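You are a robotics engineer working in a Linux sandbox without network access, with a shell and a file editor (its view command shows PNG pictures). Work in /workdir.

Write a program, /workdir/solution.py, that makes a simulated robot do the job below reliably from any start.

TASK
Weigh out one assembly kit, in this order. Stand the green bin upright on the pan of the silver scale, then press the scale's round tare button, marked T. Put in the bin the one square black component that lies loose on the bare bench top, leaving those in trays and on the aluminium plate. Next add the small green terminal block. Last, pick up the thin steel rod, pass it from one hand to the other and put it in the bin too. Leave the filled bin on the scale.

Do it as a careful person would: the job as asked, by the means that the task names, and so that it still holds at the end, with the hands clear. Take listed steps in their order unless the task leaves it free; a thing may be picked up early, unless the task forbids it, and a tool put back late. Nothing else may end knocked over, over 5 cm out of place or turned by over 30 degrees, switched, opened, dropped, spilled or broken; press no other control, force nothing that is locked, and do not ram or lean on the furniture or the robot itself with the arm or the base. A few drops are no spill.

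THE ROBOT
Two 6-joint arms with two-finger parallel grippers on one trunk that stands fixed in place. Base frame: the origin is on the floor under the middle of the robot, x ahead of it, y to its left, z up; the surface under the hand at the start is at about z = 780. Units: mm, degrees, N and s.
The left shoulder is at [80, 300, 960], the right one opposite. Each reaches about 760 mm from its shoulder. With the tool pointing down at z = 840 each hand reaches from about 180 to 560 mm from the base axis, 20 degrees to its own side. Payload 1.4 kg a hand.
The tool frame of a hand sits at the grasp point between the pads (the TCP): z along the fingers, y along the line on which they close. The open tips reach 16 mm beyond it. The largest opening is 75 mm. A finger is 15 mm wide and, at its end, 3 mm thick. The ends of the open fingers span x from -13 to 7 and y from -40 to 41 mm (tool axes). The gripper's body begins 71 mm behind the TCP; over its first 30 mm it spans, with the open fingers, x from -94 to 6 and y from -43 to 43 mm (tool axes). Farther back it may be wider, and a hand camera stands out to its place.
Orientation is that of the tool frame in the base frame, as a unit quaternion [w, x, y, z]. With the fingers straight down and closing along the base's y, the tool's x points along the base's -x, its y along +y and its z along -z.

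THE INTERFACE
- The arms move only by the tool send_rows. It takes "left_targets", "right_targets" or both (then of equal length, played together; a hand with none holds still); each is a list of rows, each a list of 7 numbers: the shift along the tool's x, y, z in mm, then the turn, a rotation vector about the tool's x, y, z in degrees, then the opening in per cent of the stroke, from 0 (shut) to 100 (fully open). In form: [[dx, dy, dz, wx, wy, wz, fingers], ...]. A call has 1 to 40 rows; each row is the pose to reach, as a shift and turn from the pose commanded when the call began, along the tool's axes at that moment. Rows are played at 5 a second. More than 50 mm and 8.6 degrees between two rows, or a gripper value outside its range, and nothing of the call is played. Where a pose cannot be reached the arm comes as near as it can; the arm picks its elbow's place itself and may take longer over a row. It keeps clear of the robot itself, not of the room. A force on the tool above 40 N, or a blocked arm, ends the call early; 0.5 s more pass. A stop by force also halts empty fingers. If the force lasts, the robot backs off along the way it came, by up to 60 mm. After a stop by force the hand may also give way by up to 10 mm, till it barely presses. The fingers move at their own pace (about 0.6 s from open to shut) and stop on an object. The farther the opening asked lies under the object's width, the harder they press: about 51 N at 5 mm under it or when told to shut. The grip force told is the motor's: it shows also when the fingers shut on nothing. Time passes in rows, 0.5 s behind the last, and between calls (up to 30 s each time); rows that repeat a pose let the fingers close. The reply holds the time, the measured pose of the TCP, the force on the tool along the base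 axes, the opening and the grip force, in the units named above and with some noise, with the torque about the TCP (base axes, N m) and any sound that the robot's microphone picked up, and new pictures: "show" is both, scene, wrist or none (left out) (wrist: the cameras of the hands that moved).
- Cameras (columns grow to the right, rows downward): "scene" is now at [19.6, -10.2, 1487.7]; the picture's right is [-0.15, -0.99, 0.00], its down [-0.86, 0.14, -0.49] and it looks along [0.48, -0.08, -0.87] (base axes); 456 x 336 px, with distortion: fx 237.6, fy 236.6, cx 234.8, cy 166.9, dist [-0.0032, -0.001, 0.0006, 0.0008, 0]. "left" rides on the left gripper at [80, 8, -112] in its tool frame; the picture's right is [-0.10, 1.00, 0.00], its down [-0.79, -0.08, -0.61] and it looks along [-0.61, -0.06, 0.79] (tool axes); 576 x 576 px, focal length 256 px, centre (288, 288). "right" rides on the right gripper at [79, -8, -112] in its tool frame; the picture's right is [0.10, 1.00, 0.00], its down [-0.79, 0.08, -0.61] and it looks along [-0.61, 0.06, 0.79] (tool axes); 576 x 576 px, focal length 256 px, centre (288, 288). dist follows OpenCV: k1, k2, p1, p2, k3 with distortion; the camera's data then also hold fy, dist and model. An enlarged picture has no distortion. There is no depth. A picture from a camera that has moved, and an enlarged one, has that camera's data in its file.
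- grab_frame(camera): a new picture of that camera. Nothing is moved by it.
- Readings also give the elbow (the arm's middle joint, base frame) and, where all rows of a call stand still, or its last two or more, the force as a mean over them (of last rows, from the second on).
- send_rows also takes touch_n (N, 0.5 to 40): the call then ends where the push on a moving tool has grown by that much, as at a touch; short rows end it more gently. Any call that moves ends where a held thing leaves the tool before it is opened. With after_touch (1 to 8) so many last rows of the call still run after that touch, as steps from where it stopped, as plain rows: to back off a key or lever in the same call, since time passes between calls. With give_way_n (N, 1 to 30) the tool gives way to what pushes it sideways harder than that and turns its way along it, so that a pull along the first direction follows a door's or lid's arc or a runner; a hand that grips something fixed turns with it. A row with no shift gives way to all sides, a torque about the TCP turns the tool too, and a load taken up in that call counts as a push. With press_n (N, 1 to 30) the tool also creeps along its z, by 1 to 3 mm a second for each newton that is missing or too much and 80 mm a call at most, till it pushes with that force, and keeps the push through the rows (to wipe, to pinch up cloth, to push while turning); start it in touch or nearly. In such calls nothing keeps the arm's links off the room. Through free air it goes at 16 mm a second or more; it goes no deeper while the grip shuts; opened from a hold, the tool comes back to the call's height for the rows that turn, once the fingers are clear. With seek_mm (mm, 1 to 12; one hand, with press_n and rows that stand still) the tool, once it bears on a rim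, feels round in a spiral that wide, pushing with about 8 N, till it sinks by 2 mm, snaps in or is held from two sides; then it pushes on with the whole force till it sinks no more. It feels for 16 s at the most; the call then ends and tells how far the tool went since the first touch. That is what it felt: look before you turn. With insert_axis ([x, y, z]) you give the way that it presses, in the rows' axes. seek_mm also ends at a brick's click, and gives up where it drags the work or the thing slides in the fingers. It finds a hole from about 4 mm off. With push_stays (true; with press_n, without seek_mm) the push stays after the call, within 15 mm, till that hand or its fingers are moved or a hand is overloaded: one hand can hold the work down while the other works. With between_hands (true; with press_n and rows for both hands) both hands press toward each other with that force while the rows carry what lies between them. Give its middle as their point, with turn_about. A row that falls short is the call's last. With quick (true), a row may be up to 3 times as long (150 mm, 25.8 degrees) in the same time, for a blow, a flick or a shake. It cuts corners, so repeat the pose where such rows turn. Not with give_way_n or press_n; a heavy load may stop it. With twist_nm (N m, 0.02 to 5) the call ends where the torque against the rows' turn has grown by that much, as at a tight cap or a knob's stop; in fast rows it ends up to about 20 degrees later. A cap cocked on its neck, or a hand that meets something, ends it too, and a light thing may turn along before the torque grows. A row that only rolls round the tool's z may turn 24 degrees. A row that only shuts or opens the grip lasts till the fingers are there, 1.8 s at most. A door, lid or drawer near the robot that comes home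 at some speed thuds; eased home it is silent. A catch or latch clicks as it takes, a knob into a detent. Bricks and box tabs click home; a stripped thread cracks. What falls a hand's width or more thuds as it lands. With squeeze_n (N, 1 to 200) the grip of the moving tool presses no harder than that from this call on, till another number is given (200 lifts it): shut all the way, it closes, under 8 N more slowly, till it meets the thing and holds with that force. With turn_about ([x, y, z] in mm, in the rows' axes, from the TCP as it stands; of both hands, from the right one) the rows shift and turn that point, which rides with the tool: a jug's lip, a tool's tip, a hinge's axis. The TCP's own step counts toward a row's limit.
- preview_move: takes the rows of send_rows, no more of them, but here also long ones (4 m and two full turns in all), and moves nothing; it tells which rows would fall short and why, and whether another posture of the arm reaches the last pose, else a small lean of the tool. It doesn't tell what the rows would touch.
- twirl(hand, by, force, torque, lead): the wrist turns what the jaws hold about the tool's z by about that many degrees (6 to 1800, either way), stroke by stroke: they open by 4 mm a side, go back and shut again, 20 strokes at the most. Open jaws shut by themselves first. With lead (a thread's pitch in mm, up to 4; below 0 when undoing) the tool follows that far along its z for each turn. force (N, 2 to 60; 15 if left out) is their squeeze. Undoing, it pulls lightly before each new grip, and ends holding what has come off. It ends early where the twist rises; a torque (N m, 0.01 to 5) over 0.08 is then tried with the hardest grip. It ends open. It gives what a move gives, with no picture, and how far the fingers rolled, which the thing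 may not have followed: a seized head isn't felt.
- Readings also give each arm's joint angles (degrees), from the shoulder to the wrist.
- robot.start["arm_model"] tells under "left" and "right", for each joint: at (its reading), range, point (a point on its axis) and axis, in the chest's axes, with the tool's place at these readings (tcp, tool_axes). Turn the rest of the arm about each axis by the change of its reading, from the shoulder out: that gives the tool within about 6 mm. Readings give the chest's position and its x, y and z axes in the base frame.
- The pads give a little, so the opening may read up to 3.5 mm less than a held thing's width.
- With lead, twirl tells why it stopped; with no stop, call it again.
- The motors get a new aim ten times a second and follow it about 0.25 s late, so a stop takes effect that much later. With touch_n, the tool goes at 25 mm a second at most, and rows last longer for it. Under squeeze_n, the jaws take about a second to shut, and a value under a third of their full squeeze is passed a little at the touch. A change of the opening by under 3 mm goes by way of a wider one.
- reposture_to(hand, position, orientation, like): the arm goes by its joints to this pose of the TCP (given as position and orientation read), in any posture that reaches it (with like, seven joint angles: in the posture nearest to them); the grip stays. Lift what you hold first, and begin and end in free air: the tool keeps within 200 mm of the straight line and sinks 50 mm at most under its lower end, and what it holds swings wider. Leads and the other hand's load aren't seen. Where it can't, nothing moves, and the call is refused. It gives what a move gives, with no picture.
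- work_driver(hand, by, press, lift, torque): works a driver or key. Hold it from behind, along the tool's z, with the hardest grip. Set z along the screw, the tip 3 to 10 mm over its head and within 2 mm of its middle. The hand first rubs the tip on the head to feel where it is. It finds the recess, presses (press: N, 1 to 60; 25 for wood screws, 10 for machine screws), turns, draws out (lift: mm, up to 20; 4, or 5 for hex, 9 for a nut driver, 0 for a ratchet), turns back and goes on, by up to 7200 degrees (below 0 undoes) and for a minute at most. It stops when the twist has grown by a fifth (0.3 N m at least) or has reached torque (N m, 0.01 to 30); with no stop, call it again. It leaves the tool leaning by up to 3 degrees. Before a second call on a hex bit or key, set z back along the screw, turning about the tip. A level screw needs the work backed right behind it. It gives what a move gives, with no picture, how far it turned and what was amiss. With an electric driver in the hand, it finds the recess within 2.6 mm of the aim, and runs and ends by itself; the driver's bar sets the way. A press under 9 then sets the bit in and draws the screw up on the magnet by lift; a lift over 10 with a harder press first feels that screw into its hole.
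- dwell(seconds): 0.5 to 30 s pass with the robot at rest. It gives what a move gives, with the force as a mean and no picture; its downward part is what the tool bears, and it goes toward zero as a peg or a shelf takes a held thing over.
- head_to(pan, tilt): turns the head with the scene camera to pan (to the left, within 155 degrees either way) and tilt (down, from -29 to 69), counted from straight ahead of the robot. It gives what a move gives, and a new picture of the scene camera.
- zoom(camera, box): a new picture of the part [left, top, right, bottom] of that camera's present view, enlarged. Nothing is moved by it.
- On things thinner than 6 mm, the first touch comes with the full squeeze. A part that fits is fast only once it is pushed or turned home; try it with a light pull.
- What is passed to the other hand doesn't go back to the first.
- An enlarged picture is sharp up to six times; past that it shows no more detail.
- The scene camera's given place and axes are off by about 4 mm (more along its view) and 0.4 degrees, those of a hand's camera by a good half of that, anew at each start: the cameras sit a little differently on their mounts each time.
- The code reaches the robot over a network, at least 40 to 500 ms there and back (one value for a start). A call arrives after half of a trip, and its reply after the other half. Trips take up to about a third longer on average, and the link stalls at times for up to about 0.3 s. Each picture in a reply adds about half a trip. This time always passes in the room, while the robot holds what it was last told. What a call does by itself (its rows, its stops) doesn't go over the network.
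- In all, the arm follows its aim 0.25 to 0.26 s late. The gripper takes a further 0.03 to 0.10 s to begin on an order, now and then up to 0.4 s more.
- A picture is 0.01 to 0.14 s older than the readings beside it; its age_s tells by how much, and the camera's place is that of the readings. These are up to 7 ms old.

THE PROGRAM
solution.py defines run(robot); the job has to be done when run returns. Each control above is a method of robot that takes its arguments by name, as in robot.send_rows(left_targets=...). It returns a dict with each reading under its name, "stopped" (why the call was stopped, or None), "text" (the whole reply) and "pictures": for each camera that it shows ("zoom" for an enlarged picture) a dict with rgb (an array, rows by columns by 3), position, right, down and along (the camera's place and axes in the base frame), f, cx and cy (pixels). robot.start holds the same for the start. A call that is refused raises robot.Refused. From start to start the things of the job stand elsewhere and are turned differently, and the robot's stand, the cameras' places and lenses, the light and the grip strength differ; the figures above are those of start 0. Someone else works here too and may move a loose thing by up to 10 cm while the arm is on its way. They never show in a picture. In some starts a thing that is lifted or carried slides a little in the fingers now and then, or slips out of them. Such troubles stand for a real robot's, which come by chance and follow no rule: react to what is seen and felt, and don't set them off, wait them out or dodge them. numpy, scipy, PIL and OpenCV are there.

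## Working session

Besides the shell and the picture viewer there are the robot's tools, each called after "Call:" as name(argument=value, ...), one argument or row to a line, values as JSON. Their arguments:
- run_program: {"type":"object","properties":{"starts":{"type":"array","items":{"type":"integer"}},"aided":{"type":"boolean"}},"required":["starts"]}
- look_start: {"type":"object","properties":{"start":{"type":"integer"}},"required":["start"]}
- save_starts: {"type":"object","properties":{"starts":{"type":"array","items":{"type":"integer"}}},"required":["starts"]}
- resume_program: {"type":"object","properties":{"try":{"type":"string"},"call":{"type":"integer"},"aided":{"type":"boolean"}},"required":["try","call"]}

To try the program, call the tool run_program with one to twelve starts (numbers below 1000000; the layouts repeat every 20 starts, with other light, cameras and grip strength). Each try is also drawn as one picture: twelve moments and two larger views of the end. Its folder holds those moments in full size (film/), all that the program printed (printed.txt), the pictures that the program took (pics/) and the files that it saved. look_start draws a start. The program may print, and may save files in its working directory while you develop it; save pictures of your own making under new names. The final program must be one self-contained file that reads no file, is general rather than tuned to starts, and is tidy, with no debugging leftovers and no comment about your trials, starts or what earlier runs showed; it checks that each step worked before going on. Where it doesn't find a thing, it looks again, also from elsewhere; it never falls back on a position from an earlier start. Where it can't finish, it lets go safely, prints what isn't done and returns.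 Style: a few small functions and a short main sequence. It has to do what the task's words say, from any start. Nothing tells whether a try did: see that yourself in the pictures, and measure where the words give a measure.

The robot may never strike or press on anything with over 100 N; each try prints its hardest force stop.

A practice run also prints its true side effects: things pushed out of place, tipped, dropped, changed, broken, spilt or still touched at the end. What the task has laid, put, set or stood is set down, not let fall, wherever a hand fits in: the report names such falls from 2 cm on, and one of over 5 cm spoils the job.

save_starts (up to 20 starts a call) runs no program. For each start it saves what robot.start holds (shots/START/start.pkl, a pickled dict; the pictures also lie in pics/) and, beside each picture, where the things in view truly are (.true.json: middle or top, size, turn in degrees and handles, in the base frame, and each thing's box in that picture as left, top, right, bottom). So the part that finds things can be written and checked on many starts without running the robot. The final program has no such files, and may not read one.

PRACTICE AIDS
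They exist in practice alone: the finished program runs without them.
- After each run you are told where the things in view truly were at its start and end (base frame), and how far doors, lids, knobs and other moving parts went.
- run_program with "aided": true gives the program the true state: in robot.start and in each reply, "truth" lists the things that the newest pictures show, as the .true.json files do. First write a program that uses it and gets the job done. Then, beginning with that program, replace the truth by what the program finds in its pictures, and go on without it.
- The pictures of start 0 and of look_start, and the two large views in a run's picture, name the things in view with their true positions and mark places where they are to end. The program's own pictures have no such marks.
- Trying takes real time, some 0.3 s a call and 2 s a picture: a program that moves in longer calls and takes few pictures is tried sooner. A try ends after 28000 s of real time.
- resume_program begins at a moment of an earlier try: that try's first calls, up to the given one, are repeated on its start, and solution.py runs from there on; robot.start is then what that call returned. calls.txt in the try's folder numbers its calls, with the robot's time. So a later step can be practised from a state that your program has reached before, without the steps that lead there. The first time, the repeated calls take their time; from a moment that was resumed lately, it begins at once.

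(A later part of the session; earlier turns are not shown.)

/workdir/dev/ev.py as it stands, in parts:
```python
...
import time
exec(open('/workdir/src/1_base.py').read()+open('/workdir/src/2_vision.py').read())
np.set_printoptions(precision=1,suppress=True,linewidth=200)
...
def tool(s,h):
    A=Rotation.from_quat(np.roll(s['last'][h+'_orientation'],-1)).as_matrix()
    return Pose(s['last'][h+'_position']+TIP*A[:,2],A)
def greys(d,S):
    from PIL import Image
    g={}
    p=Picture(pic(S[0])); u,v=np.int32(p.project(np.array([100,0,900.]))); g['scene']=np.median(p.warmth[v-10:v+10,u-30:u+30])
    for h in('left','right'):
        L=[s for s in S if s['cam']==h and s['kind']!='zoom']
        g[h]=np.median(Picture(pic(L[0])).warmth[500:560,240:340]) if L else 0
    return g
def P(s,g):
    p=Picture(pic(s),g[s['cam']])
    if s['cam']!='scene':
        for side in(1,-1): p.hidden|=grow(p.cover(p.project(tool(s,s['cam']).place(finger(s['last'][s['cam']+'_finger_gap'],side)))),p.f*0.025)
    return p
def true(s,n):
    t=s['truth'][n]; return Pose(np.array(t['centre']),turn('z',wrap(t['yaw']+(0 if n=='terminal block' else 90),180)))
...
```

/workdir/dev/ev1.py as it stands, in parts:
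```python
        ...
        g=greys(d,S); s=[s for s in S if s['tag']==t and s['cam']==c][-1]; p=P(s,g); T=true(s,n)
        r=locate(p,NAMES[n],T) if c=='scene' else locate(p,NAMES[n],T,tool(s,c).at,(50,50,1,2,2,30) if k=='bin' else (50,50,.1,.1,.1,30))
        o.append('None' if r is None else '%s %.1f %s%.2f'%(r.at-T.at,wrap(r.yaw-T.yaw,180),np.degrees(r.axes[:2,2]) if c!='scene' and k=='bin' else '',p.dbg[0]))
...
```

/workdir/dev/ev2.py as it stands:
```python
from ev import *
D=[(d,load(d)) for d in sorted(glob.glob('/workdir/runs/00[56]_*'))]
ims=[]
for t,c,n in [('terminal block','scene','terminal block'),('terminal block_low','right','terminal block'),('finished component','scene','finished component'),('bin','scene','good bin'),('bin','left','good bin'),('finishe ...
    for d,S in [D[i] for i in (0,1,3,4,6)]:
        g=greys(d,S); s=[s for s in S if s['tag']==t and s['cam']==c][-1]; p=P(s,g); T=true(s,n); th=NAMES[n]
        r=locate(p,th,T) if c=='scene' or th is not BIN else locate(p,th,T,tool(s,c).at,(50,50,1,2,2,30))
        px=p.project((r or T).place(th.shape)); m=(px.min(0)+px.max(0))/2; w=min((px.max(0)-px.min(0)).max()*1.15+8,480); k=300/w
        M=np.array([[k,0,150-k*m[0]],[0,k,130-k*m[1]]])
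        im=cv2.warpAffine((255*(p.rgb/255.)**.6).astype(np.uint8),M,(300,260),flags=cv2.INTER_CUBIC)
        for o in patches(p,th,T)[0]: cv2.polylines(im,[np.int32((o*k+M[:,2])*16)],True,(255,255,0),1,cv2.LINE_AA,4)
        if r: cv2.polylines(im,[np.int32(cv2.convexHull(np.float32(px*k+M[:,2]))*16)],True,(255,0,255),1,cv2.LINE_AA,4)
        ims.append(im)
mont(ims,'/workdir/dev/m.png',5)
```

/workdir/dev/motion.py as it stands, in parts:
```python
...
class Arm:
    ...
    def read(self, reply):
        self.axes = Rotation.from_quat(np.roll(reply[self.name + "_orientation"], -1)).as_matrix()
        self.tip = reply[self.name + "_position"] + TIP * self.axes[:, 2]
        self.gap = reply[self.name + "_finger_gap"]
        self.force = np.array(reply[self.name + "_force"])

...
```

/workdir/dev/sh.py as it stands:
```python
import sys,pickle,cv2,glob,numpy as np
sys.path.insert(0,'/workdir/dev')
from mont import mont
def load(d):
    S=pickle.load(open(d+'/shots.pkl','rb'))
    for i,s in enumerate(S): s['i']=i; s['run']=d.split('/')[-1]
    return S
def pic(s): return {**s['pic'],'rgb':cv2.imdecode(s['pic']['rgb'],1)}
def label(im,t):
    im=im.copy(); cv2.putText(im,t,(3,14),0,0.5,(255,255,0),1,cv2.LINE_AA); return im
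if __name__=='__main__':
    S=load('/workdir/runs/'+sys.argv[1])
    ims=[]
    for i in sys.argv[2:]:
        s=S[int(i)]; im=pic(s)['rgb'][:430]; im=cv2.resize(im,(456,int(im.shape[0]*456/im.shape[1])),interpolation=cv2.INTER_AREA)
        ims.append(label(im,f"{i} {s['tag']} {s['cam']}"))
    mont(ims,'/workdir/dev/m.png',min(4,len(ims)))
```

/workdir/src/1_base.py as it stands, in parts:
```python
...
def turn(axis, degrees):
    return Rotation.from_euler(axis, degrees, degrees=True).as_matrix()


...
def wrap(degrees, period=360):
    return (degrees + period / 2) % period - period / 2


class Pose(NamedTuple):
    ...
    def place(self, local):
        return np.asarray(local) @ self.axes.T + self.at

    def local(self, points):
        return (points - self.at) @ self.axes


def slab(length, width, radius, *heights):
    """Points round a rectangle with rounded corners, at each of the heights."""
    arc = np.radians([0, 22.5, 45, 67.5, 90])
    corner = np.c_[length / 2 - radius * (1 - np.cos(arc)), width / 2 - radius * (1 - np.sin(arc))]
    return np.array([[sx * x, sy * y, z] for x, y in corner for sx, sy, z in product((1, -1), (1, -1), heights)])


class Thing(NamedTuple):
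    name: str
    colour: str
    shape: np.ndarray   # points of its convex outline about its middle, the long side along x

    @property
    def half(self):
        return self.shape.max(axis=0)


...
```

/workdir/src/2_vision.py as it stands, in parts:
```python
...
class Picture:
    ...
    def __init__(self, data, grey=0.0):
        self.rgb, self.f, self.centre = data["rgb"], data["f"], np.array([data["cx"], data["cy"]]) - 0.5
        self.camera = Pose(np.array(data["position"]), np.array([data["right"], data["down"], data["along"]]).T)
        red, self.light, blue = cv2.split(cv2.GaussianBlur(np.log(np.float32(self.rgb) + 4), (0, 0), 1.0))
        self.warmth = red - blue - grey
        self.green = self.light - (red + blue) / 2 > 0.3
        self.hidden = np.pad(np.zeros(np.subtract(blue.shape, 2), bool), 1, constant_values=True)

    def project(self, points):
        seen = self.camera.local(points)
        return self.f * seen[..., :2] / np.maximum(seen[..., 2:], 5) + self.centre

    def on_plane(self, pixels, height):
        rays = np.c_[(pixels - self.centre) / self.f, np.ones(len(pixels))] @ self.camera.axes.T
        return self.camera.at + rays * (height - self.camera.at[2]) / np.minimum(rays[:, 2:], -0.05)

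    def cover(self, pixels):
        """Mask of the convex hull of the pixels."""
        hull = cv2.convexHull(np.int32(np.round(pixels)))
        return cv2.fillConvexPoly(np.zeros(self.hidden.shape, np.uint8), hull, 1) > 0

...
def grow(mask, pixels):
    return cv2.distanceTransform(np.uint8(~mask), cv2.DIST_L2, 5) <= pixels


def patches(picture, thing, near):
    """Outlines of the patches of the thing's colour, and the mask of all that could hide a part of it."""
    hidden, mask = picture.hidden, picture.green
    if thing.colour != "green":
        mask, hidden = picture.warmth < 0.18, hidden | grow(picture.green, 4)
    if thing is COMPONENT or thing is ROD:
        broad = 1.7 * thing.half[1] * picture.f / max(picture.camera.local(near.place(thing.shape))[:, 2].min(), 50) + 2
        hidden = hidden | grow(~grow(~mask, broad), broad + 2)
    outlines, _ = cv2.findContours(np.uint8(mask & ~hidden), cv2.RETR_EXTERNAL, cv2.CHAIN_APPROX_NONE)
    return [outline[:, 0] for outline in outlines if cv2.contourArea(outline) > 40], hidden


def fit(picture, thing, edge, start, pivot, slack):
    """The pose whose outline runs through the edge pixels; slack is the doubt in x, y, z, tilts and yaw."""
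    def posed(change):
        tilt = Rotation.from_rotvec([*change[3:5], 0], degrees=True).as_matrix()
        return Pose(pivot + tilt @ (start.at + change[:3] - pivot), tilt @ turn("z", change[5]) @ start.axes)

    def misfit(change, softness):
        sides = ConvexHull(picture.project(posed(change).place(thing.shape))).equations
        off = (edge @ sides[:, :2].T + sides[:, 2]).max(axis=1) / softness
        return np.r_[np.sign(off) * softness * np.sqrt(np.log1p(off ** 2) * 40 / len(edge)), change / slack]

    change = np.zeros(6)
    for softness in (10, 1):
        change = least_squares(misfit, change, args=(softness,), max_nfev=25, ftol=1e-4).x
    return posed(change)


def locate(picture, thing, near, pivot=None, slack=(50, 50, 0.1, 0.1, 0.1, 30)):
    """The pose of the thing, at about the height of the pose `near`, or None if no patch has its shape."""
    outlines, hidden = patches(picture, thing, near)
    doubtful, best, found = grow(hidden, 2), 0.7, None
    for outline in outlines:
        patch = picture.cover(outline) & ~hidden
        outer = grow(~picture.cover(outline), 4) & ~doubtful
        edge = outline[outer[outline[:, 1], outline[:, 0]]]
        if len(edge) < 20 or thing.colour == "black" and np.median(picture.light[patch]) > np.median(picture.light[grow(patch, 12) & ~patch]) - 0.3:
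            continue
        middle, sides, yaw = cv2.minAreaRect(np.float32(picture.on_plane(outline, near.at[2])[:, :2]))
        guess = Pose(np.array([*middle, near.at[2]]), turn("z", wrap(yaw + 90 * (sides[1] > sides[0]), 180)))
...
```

View /workdir/dev/m.png

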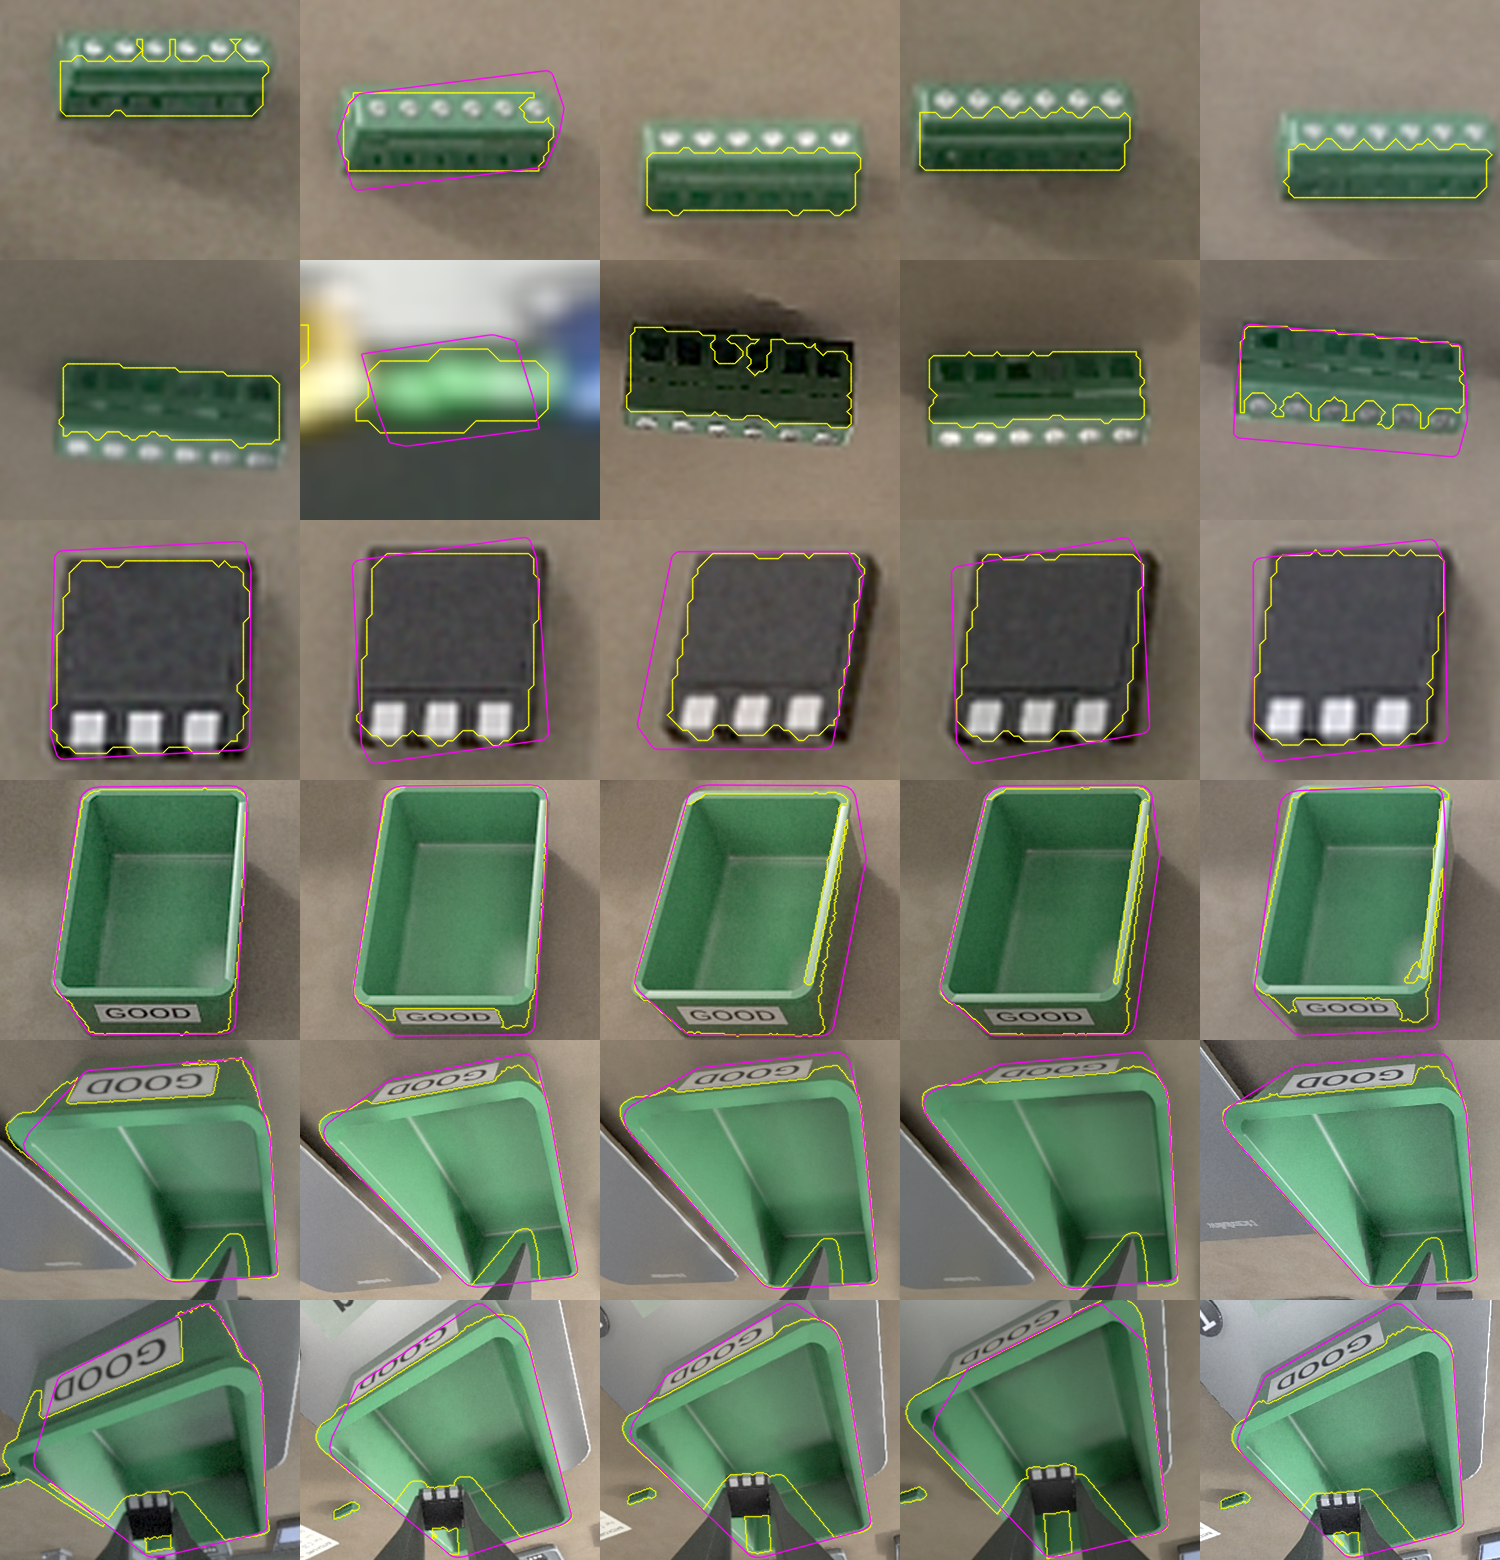

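```bash
cd /workdir; python3 - <<'E'
s=open('src/1_base.py').read()
i=s.index("class Thing"); j=s.index("SHELF")
s=s[:i]+'''class Thing:
    """A convex thing, as points about its middle with the long side along x. The face always shows
    the thing's colour; the walls below it may mirror their surroundings instead."""

    def __init__(self, name, colour, face, *foot):
        self.name, self.colour, self.face = name, colour, face
        self.shape = np.concatenate([face, *foot])
        self.half = np.abs(self.shape).max(axis=0)


BIN = Thing("green bin", "green", slab(156, 106, 11, 29.5, 26), slab(146, 96, 7, -30))
SCALE = Thing("scale", "grey", slab(220, 170, 18, 9), slab(220, 170, 18, -9))
COMPONENT = Thing("black component", "black", slab(26, 24, 2, 3), slab(26, 24, 2, -3))
BLOCK = Thing("terminal block", "green", np.r_[slab(32, 7, 1, 7), slab(32, 9, 1, -7)])
ROD = Thing("steel rod", "grey", slab(6, 6, 3, 72.5, -72.5)[:, ::-1])
'''+s[j:]
open('src/1_base.py','w').write(s)
s=open('src/2_vision.py').read()
i=s.index("def patches")
s=s[:i]+'''def patches(picture, thing, near):
    """Outlines of the patches that stand out from the bench, and the mask of all that could hide the thing."""
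    mask, hidden = picture.green | (picture.warmth < 0.18), picture.hidden
    if thing is BIN:
        mask = ~grow(~grow(picture.green, 2), 2)
    elif thing is SCALE:
        hidden = hidden | grow(picture.green, 4)
    else:
        distance = max(picture.camera.local(near.place(thing.shape))[:, 2].min(), 50)
        broad = 1.3 * np.hypot(*thing.half[1:]) * picture.f / distance + 2
        hidden = hidden | grow(~grow(~mask, broad), broad + 2)
    outlines, _ = cv2.findContours(np.uint8(mask & ~hidden), cv2.RETR_EXTERNAL, cv2.CHAIN_APPROX_NONE)
    return [outline[:, 0] for outline in outlines if cv2.contourArea(outline) > 60], hidden


def has_colour(picture, patch, colour):
    if colour == "black":
        return np.median(picture.light[patch]) < np.median(picture.light[grow(patch, 12) & ~patch]) - 0.3
    return (picture.green[patch].mean() > 0.25) == (colour == "green")


def fit(picture, thing, edge, start, pivot, doubt):
    """The pose whose outline runs through the edge pixels. Doubt tells how far the start may be off:
    in x, y, z, in tilt about the pivot, in yaw, and in the patch's size (pixels)."""
    def posed(change):
        tilt = Rotation.from_rotvec([*change[3:5], 0], degrees=True).as_matrix()
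        return Pose(pivot + tilt @ (start.at + change[:3] - pivot), tilt @ turn("z", change[5]) @ start.axes)

    def outside(points):
        sides = ConvexHull(picture.project(points), qhull_options="QJ").equations
        return (edge @ sides[:, :2].T + sides[:, 2]).max(axis=1) + 0.5

    def misfit(change, softness):
        pose = posed(change)
        off = np.clip(0, outside(pose.place(thing.shape)) + change[6], outside(pose.place(thing.face)) + change[6])
        return np.r_[np.sign(off) * softness * np.sqrt(np.log1p((off / softness) ** 2) * 100 / len(edge)), change / doubt]

    change = np.zeros(7)
    for softness in (10, 1.5):
        change = least_squares(misfit, change, args=(softness,), diff_step=None, max_nfev=30, ftol=1e-4).x
    picture.dbg2 = change, np.sum(misfit(change, 1.5)[:-7] ** 2) / 100  #DBG
    return posed(change)


def locate(picture, thing, near, pivot=None, doubt=(50, 50, 0.1, 0.1, 0.1, 30, 1)):
    """The pose of the thing, at about the height of the pose `near`, or None if no patch has its shape."""
    outlines, hidden = patches(picture, thing, near)
    doubtful, best, found = grow(hidden, 2), 0.65, None
    for outline in outlines:
        patch = picture.cover(outline) & ~hidden
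        outer = grow(~picture.cover(outline), 4) & ~doubtful
        edge = outline[outer[outline[:, 1], outline[:, 0]]]
        if len(edge) < 0.3 * len(outline) or not has_colour(picture, patch, thing.colour):
            continue
        middle, sides, yaw = cv2.minAreaRect(np.float32(picture.on_plane(outline, near.at[2])[:, :2]))
        guess = Pose(np.array([*middle, near.at[2]]), turn("z", wrap(yaw + 90 * (sides[1] > sides[0]), 180)))
        for start in (near, guess):
            model = picture.cover(picture.project(start.place(thing.shape))) & ~hidden
            if not 0.4 < model.sum() / patch.sum() < 2.5 or not (grow(model, 60) & patch).any():
                continue
            pose = fit(picture, thing, edge[::1 + len(edge) // 200], start, start.at if pivot is None else pivot, np.array(doubt))
            face, whole = (picture.project(pose.place(points)) for points in (thing.face, thing.shape))
            expected = max((picture.cover(face) & ~hidden | patch).sum(), 0.5 * ConvexHull(face).volume)
            match = (picture.cover(whole) & patch).sum() / expected
            if match > best:
                best, found = match, pose
                picture.dbg = match, edge, picture.dbg2  #DBG
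    return found
'''
s=s.replace(', qhull_options="QJ"','').replace(" diff_step=None,","").replace("> 0.3\n        self.hidden","> 0.25\n        self.hidden")
open('src/2_vision.py','w').write(s)
E
cd dev; sed -i 's/(50,50,1,2,2,30)/(50,50,2,3,3,30,.3)/; s/(50,50,.1,.1,.1,30)/(50,50,.1,.1,.1,30,1)/' ev1.py ev2.py; cat > cal.py <<'E'
from ev import *
D=[(d,load(d)) for d in sorted(glob.glob('/workdir/runs/00[56]_*'))]
C=[]
for t,c in [('bin','left'),('finished component_over','left'),('terminal block_over','right'),('steel rod_over','left')]:
    for d,S in D:
        g=greys(d,S); s=[s for s in S if s['tag']==t and s['cam']==c][-1]; p=P(s,g); T=true(s,'good bin')
        r=locate(p,BIN,T,tool(s,c).at,(50,50,2,3,3,30,.3)); C.append((p,p.dbg[1][::5],T,tool(s,c).at))
for L,W,r,zt,zb,ins in [(156,106,11,29.5,26,0),(155,105,11,30,27,0),(156,106,11,30,27,2),(156,106,11,30,28.5,2),(156,106,11,30,25,2),(156,106,9,30,27,2),(156,106,13,30,27,2),(157,105,11,30,27,2),(155,107,11,30,27,2),(158,108,12,30,27,2)]:
    B=Thing('','green',np.r_[slab(L-2*ins,W-2*ins,r-ins,zt),slab(L,W,r,zb)],slab(146,96,7,-30)); o=[]
    for p,e,T,pv in C:
        fit(p,B,e,T,pv,np.array((50,50,8,5,5,30,.3))); o.append([*p.dbg2[0],p.dbg2[1]])
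    o=np.array(o); print((L,W,r,zt,zb,ins),'mean',o.mean(0),'sd',o.std(0),'cost %.3f'%np.median(o[:,-1]))
E
python3 cal.py; for k in component block; do python3 ev1.py $k; done
```

```text
(156, 106, 11, 29.5, 26, 0) mean [ 1.  -2.2  5.9  0.1  0.5 -0.9  0.   0.2] sd [4.  4.3 4.6 2.8 2.1 2.  0.1 0.2] cost 0.163
(155, 105, 11, 30, 27, 0) mean [ 0.1 -1.9  6.1  0.   0.5 -0.8 -0.   0.2] sd [4.  4.2 4.5 2.7 2.1 2.  0.1 0.2] cost 0.154
(156, 106, 11, 30, 27, 2) mean [ 0.6 -2.1  7.1  0.1  0.7 -0.9 -0.   0.2] sd [4.1 4.2 4.4 2.6 2.1 2.  0.1 0.2] cost 0.137
(156, 106, 11, 30, 28.5, 2) mean [ 0.8 -2.   6.5 -0.7  0.1 -0.9 -0.   0.2] sd [3.7 4.1 4.3 1.8 1.7 2.1 0.1 0.2] cost 0.153
(156, 106, 11, 30, 25, 2) mean [ 0.9 -2.2  7.4  0.4  1.  -0.8  0.   0.3] sd [3.6 4.2 4.4 3.  2.2 2.  0.1 0.2] cost 0.215
(156, 106, 9, 30, 27, 2) mean [ 1.4 -2.2  6.7  0.1  0.8 -0.8 -0.1  0.3] sd [4.3 4.2 4.4 2.6 2.1 2.  0.1 0.2] cost 0.170
(156, 106, 13, 30, 27, 2) mean [-0.1 -2.   7.5  0.1  0.7 -0.9  0.1  0.3] sd [4.1 4.3 4.3 2.8 2.2 2.1 0.1 0.2] cost 0.233
(157, 105, 11, 30, 27, 2) mean [ 0.8 -1.9  7.3 -0.   1.1 -0.9 -0.1  0.3] sd [4.2 4.  4.4 2.6 2.1 2.  0.1 0.2] cost 0.158
(155, 107, 11, 30, 27, 2) mean [ 0.2 -2.4  7.   0.4  0.5 -0.8  0.   0.2] sd [4.6 4.4 4.5 3.  2.3 2.  0.1 0.2] cost 0.173
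(158, 108, 12, 30, 27, 2) mean [ 1.8 -2.6  5.8  0.   0.6 -0.9  0.   0.3] sd [4.6 4.5 4.6 2.8 2.3 2.1 0.1 0.2] cost 0.169
tileL scene 0.1s [ 9. -1.9 -0. ] -2.0 0.77 | [-7.  3.5 -0. ] 1.7 0.77 | [-1.9 1.1 -0. ] 1.0 0.79 | [-3.1 -2.6 0. ] 0.7 0.75 | [-1. 4. -0.] 2.6 0.72 | [-6.6 -2.1 0. ] -0.5 0.76 | [-2.6 -5.6 0. ] 1.1 0.81
tileR scene 0.1s [ 9.7 -2.1 0. ] 1.8 0.78 | [-6.8 3.5 -0. ] -1.3 0.80 | [-2.  0.6 -0. ] 5.2 0.79 | None | None | [-5.7 -2.2 0. ] -1.9 0.79 | [-3. -4.5 -0. ] 0.1 0.90
finished component scene 0.1s [10. -1.6 -0. ] -0.3 0.94 | [-6.6 3.6 -0. ] 0.3 0.92 | [-1.9 0.5 -0. ] -0.3 0.97 | [-1.9 -2.3 -0. ] 0.4 0.93 | [-0.9 3.8 -0. ] 0.8 0.93 | [-5.7 -2. -0. ] -0.5 0.94 | [-2. -5.2 0. ] -0.9 0.94
finished component left 0.2s [ 1.9 -5.2 -0. ] -2.3 0.94 | [ 4.1 -1.5 -0. ] 3.6 0.95 | [ 1.5 0.8 -0. ] -1.4 0.95 | [-1.2 -2. -0. ] -1.7 0.94 | [-3.6 -5. -0. ] -1.7 0.94 | [ 1. -4.8 -0. ] 0.8 0.93 | [ 0.9 -1.9 -0. ] -0.5 0.93
finished component_low left 0.1s [ 1.2 -5.3 -0. ] -2.9 0.97 | [ 3.2 -2.1 -0. ] 4.2 0.96 | [ 0.7 -0.1 -0. ] -0.3 0.95 | [-0.9 -3. -0. ] -0.9 0.97 | [-5.2 -5. -0. ] -1.3 0.94 | [-0.2 -5.3 -0. ] -0.1 0.83 | [ 0.8 -1.9 -0. ] 0.3 0.96
tileR scene 0.1s [11.1 -3.  0. ] -0.9 0.93 | [-7.5 3.9 -0. ] -0.7 0.85 | [-2.3 -4.  0. ] -1.2 0.93 | [-7. -0. 0.] -2.2 0.89 | [ 0.6 4. -0. ] -2.1 0.93 | [-6.5 -1.1 0. ] -1.0 0.96 | [-5.8 -5.1 0. ] -1.2 0.85
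terminal block scene 0.1s [10.9 -3.1 0. ] -1.9 0.93 | [-7.4 3.9 0. ] -0.8 0.95 | [-2.7 -3.9 0. ] -1.1 0.93 | [-7.1 -0.  0. ] 0.0 0.92 | [0.4 4.2 0. ] -0.8 0.95 | [-6.8 -1.  0. ] -0.8 0.97 | [-5.3 -5.1 0. ] -1.1 0.94
terminal block right 0.1s [6.5 2.9 0. ] 1.7 0.93 | [-1.4 0.  0. ] 2.4 0.93 | [-0.4 4.2 0. ] -1.3 0.95 | [-1.7 -1.8 0. ] 0.2 0.94 | [ 2.6 -3.2 0. ] 6.9 0.97 | [-1.4 -1.5 0. ] 3.7 0.94 | [-3.  2.3 0. ] -0.0 0.95
terminal block_low right 0.1s [4.7 3.3 0. ] 1.8 0.94 | [-1.1 0.5 0. ] 3.6 0.95 | [-0.9 3.9 0. ] -0.9 0.95 | [-1.4 -1.7 0. ] 1.4 0.96 | [ 1.7 -1.4 0. ] 8.2 0.93 | [-1.5 -0.2 0. ] 4.5 0.94 | [-3.1 1.3 0. ] 0.4 0.94
```

```bash
cd /workdir && ls -la . src dev runs && cat src/1_base.py && cat src/2_vision.py
```

```text
.:
total 44
drwxr-xr-x  8 agent agent  4096 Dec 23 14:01 .
drwxr-xr-x 22 root  root   4096 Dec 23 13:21 ..
drwxr-xr-x  2 agent agent  4096 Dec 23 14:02 dev
drwxr-xr-x  2 agent agent  4096 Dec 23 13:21 pics
drwxr-xr-x 12 agent agent  4096 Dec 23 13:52 runs
drwxr-xr-x 22 agent agent  4096 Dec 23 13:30 shots
-rw-r--r--  1 agent agent 10000 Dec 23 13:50 solution.py
drwxr-xr-x  2 agent agent  4096 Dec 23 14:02 src
drwxr-xr-x  3 agent agent  4096 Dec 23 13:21 start0

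dev:
total 5100
drwxr-xr-x 2 agent agent    4096 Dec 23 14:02 .
drwxr-xr-x 8 agent agent    4096 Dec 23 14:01 ..
-rw-r--r-- 1 agent agent    4341 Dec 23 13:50 aided.py
-rw-r--r-- 1 agent agent     998 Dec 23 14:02 cal.py
-rw-r--r-- 1 agent agent    1772 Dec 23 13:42 dbg.py
-rw-r--r-- 1 agent agent    1545 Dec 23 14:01 ev.py
-rw-r--r-- 1 agent agent    1431 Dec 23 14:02 ev1.py
-rw-r--r-- 1 agent agent    1194 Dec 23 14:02 ev2.py
-rw-r--r-- 1 agent agent    1381 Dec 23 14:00 feat.py
-rw-r--r-- 1 agent agent    1664 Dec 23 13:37 head.py
-rw-r--r-- 1 agent agent    1886 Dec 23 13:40 kin.py
-rw-r--r-- 1 agent agent     977 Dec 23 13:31 lay.py
-rwxr-xr-x 1 agent agent     288 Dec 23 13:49 lg.sh
-rw-r--r-- 1 agent agent  778446 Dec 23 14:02 m.png
-rw-r--r-- 1 agent agent    1343 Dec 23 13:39 meas.py
-rw-r--r-- 1 agent agent     688 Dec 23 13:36 mont.py
-rw-r--r-- 1 agent agent    3887 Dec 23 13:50 motion.py
-rw-r--r-- 1 agent agent     742 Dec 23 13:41 plate.py
-rw-r--r-- 1 agent agent    1839 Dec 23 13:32 pnp.py
-rw-r--r-- 1 agent agent 2200640 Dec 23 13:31 scenes0.png
-rw-r--r-- 1 agent agent 2149348 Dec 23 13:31 scenes1.png
-rw-r--r-- 1 agent agent     749 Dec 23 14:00 sh.py
-rw-r--r-- 1 agent agent     525 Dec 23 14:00 tags.py

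runs:
total 48
drwxr-xr-x 12 agent agent 4096 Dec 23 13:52 .
drwxr-xr-x  8 agent agent 4096 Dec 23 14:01 ..
drwxr-xr-x  3 agent agent 4096 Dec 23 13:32 002_start22
drwxr-xr-x  4 agent agent 4096 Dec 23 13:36 003_start0
drwxr-xr-x  4 agent agent 4096 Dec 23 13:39 004_start0
drwxr-xr-x  4 agent agent 4096 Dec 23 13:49 005_start7
drwxr-xr-x  4 agent agent 4096 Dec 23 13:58 006_start1
drwxr-xr-x  4 agent agent 4096 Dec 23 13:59 006_start10
drwxr-xr-x  4 agent agent 4096 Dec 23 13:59 006_start16
drwxr-xr-x  4 agent agent 4096 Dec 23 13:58 006_start3
drwxr-xr-x  4 agent agent 4096 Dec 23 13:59 006_start5
drwxr-xr-x  4 agent agent 4096 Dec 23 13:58 006_start6

src:
total 20
drwxr-xr-x 2 agent agent 4096 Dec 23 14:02 .
drwxr-xr-x 8 agent agent 4096 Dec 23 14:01 ..
-rw-r--r-- 1 agent agent 3529 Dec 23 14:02 1_base.py
-rw-r--r-- 1 agent agent 5732 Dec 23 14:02 2_vision.py
"""Weigh out one assembly kit: bin on the scale, tare, then component, terminal block and rod.

Lengths are in mm and angles in degrees, in the base frame. The head camera finds things. The arms
are soft and misread their own pose, so each approach is corrected with that hand's camera.
"""
from itertools import product
from typing import NamedTuple

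import cv2
import numpy as np
from scipy.optimize import least_squares
from scipy.spatial import ConvexHull
from scipy.spatial.transform import Rotation

UP = np.array([0.0, 0.0, 1.0])
BENCH = 780.0   # height of the bench top
TIP = 16.0      # the fingertips lie this far beyond the TCP
STROKE = 75.0   # widest opening
REACH = 500.0   # shoulder to wrist, with the elbow still a little bent


class Unfinished(Exception):
    """A step could not be done."""


# ---------------------------------------------------------------- geometry

def turn(axis, degrees):
    return Rotation.from_euler(axis, degrees, degrees=True).as_matrix()


def attitude(yaw=0.0, pitch=0.0, roll=0.0):
    """Tool axes: fingers down, swung ahead by pitch and to the left by roll, then turned by yaw."""
    return turn("z", yaw) @ turn("x", roll) @ turn("y", 180 - pitch)


def rotvec(matrix):
    return Rotation.from_matrix(matrix).as_rotvec(degrees=True)


def heading(vector):
    return np.degrees(np.arctan2(vector[1], vector[0]))


def wrap(degrees, period=360):
    return (degrees + period / 2) % period - period / 2


class Pose(NamedTuple):
    at: np.ndarray
    axes: np.ndarray = np.eye(3)

    @property
    def yaw(self):
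        return heading(self.axes[:, 0])

    def place(self, local):
        return np.asarray(local) @ self.axes.T + self.at

    def local(self, points):
        return (points - self.at) @ self.axes


def slab(length, width, radius, *heights):
    """Points round a rectangle with rounded corners, at each of the heights."""
    arc = np.radians([0, 22.5, 45, 67.5, 90])
    corner = np.c_[length / 2 - radius * (1 - np.cos(arc)), width / 2 - radius * (1 - np.sin(arc))]
    return np.array([[sx * x, sy * y, z] for x, y in corner for sx, sy, z in product((1, -1), (1, -1), heights)])


class Thing:
    """A convex thing, as points about its middle with the long side along x. The face always shows
    the thing's colour; the walls below it may mirror their surroundings instead."""

    def __init__(self, name, colour, face, *foot):
        self.name, self.colour, self.face = name, colour, face
        self.shape = np.concatenate([face, *foot])
        self.half = np.abs(self.shape).max(axis=0)


BIN = Thing("green bin", "green", slab(156, 106, 11, 29.5, 26), slab(146, 96, 7, -30))
SCALE = Thing("scale", "grey", slab(220, 170, 18, 9), slab(220, 170, 18, -9))
COMPONENT = Thing("black component", "black", slab(26, 24, 2, 3), slab(26, 24, 2, -3))
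BLOCK = Thing("terminal block", "green", np.r_[slab(32, 7, 1, 7), slab(32, 9, 1, -7)])
ROD = Thing("steel rod", "grey", slab(6, 6, 3, 72.5, -72.5)[:, ::-1])
SHELF = Pose(np.array([37.0, 0.0, 890.0])), np.array([115.0, 408.0, 12.0])   # the plate under the shoulders


def finger(opening, side):
    """Points along the edges of one finger, in tool axes from the fingertips."""
    back = np.arange(0.0, 88.0, 4.0)
    wide = np.interp(back, [0, 51, 61, 71], [7, 57, 72, 95])
    thick = np.interp(back, [0, 21, 48, 71], [3, 6, 15, 25])
    return np.concatenate([np.c_[x + 0 * back, side * (opening / 2 + y + 0 * back), -back]
                           for x, y in product((7, -wide), (0, thick))])


# ---------------------------------------------------------------- pictures

class Picture:
    """One picture with its camera; `grey` is the warmth that this camera gives to a grey surface."""

    def __init__(self, data, grey=0.0):
        self.rgb, self.f, self.centre = data["rgb"], data["f"], np.array([data["cx"], data["cy"]]) - 0.5
        self.camera = Pose(np.array(data["position"]), np.array([data["right"], data["down"], data["along"]]).T)
        red, self.light, blue = cv2.split(cv2.GaussianBlur(np.log(np.float32(self.rgb) + 4), (0, 0), 1.0))
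        self.warmth = red - blue - grey
        self.green = self.light - (red + blue) / 2 > 0.25
        self.hidden = np.pad(np.zeros(np.subtract(blue.shape, 2), bool), 1, constant_values=True)

    def project(self, points):
        seen = self.camera.local(points)
        return self.f * seen[..., :2] / np.maximum(seen[..., 2:], 5) + self.centre

    def on_plane(self, pixels, height):
        rays = np.c_[(pixels - self.centre) / self.f, np.ones(len(pixels))] @ self.camera.axes.T
        return self.camera.at + rays * (height - self.camera.at[2]) / np.minimum(rays[:, 2:], -0.05)

    def cover(self, pixels):
        """Mask of the convex hull of the pixels."""
        hull = cv2.convexHull(np.int32(np.round(pixels)))
        return cv2.fillConvexPoly(np.zeros(self.hidden.shape, np.uint8), hull, 1) > 0

    def from_above(self, pose, ahead, across, per_mm):
        """Brightness of the patch round a pose, upright as seen from above."""
        x, y = np.mgrid[ahead:-ahead:-1 / per_mm, across:-across:-1 / per_mm] - 0.5 / per_mm
        pixels = np.float32(self.project(pose.place(np.dstack([x, y, 0 * x]))))
        return cv2.remap(cv2.cvtColor(self.rgb, cv2.COLOR_RGB2GRAY), pixels, None, cv2.INTER_LINEAR)


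def grow(mask, pixels):
    return cv2.distanceTransform(np.uint8(~mask), cv2.DIST_L2, 5) <= pixels


def patches(picture, thing, near):
    """Outlines of the patches that stand out from the bench, and the mask of all that could hide the thing."""
    mask, hidden = picture.green | (picture.warmth < 0.18), picture.hidden
    if thing is BIN:
        mask = ~grow(~grow(picture.green, 2), 2)
    elif thing is SCALE:
        hidden = hidden | grow(picture.green, 4)
    else:
        distance = max(picture.camera.local(near.place(thing.shape))[:, 2].min(), 50)
        broad = 1.3 * np.hypot(*thing.half[1:]) * picture.f / distance + 2
        hidden = hidden | grow(~grow(~mask, broad), broad + 2)
    outlines, _ = cv2.findContours(np.uint8(mask & ~hidden), cv2.RETR_EXTERNAL, cv2.CHAIN_APPROX_NONE)
    return [outline[:, 0] for outline in outlines if cv2.contourArea(outline) > 60], hidden


def has_colour(picture, patch, colour):
    if colour == "black":
        return np.median(picture.light[patch]) < np.median(picture.light[grow(patch, 12) & ~patch]) - 0.3
    return (picture.green[patch].mean() > 0.25) == (colour == "green")


def fit(picture, thing, edge, start, pivot, doubt):
    """The pose whose outline runs through the edge pixels. Doubt tells how far the start may be off:
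    in x, y, z, in tilt about the pivot, in yaw, and in the patch's size (pixels)."""
    def posed(change):
        tilt = Rotation.from_rotvec([*change[3:5], 0], degrees=True).as_matrix()
        return Pose(pivot + tilt @ (start.at + change[:3] - pivot), tilt @ turn("z", change[5]) @ start.axes)

    def outside(points):
        sides = ConvexHull(picture.project(points)).equations
        return (edge @ sides[:, :2].T + sides[:, 2]).max(axis=1) + 0.5

    def misfit(change, softness):
        pose = posed(change)
        off = np.clip(0, outside(pose.place(thing.shape)) + change[6], outside(pose.place(thing.face)) + change[6])
        return np.r_[np.sign(off) * softness * np.sqrt(np.log1p((off / softness) ** 2) * 100 / len(edge)), change / doubt]

    change = np.zeros(7)
    for softness in (10, 1.5):
        change = least_squares(misfit, change, args=(softness,), max_nfev=30, ftol=1e-4).x
    picture.dbg2 = change, np.sum(misfit(change, 1.5)[:-7] ** 2) / 100  #DBG
    return posed(change)


def locate(picture, thing, near, pivot=None, doubt=(50, 50, 0.1, 0.1, 0.1, 30, 1)):
    """The pose of the thing, at about the height of the pose `near`, or None if no patch has its shape."""
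    outlines, hidden = patches(picture, thing, near)
    doubtful, best, found = grow(hidden, 2), 0.65, None
    for outline in outlines:
        patch = picture.cover(outline) & ~hidden
        outer = grow(~picture.cover(outline), 4) & ~doubtful
        edge = outline[outer[outline[:, 1], outline[:, 0]]]
        if len(edge) < 0.3 * len(outline) or not has_colour(picture, patch, thing.colour):
            continue
        middle, sides, yaw = cv2.minAreaRect(np.float32(picture.on_plane(outline, near.at[2])[:, :2]))
        guess = Pose(np.array([*middle, near.at[2]]), turn("z", wrap(yaw + 90 * (sides[1] > sides[0]), 180)))
        for start in (near, guess):
            model = picture.cover(picture.project(start.place(thing.shape))) & ~hidden
            if not 0.4 < model.sum() / patch.sum() < 2.5 or not (grow(model, 60) & patch).any():
                continue
            pose = fit(picture, thing, edge[::1 + len(edge) // 200], start, start.at if pivot is None else pivot, np.array(doubt))
            face, whole = (picture.project(pose.place(points)) for points in (thing.face, thing.shape))
            expected = max((picture.cover(face) & ~hidden | patch).sum(), 0.5 * ConvexHull(face).volume)
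            match = (picture.cover(whole) & patch).sum() / expected
            if match > best:
                best, found = match, pose
                picture.dbg = match, edge, picture.dbg2  #DBG
    return found
```

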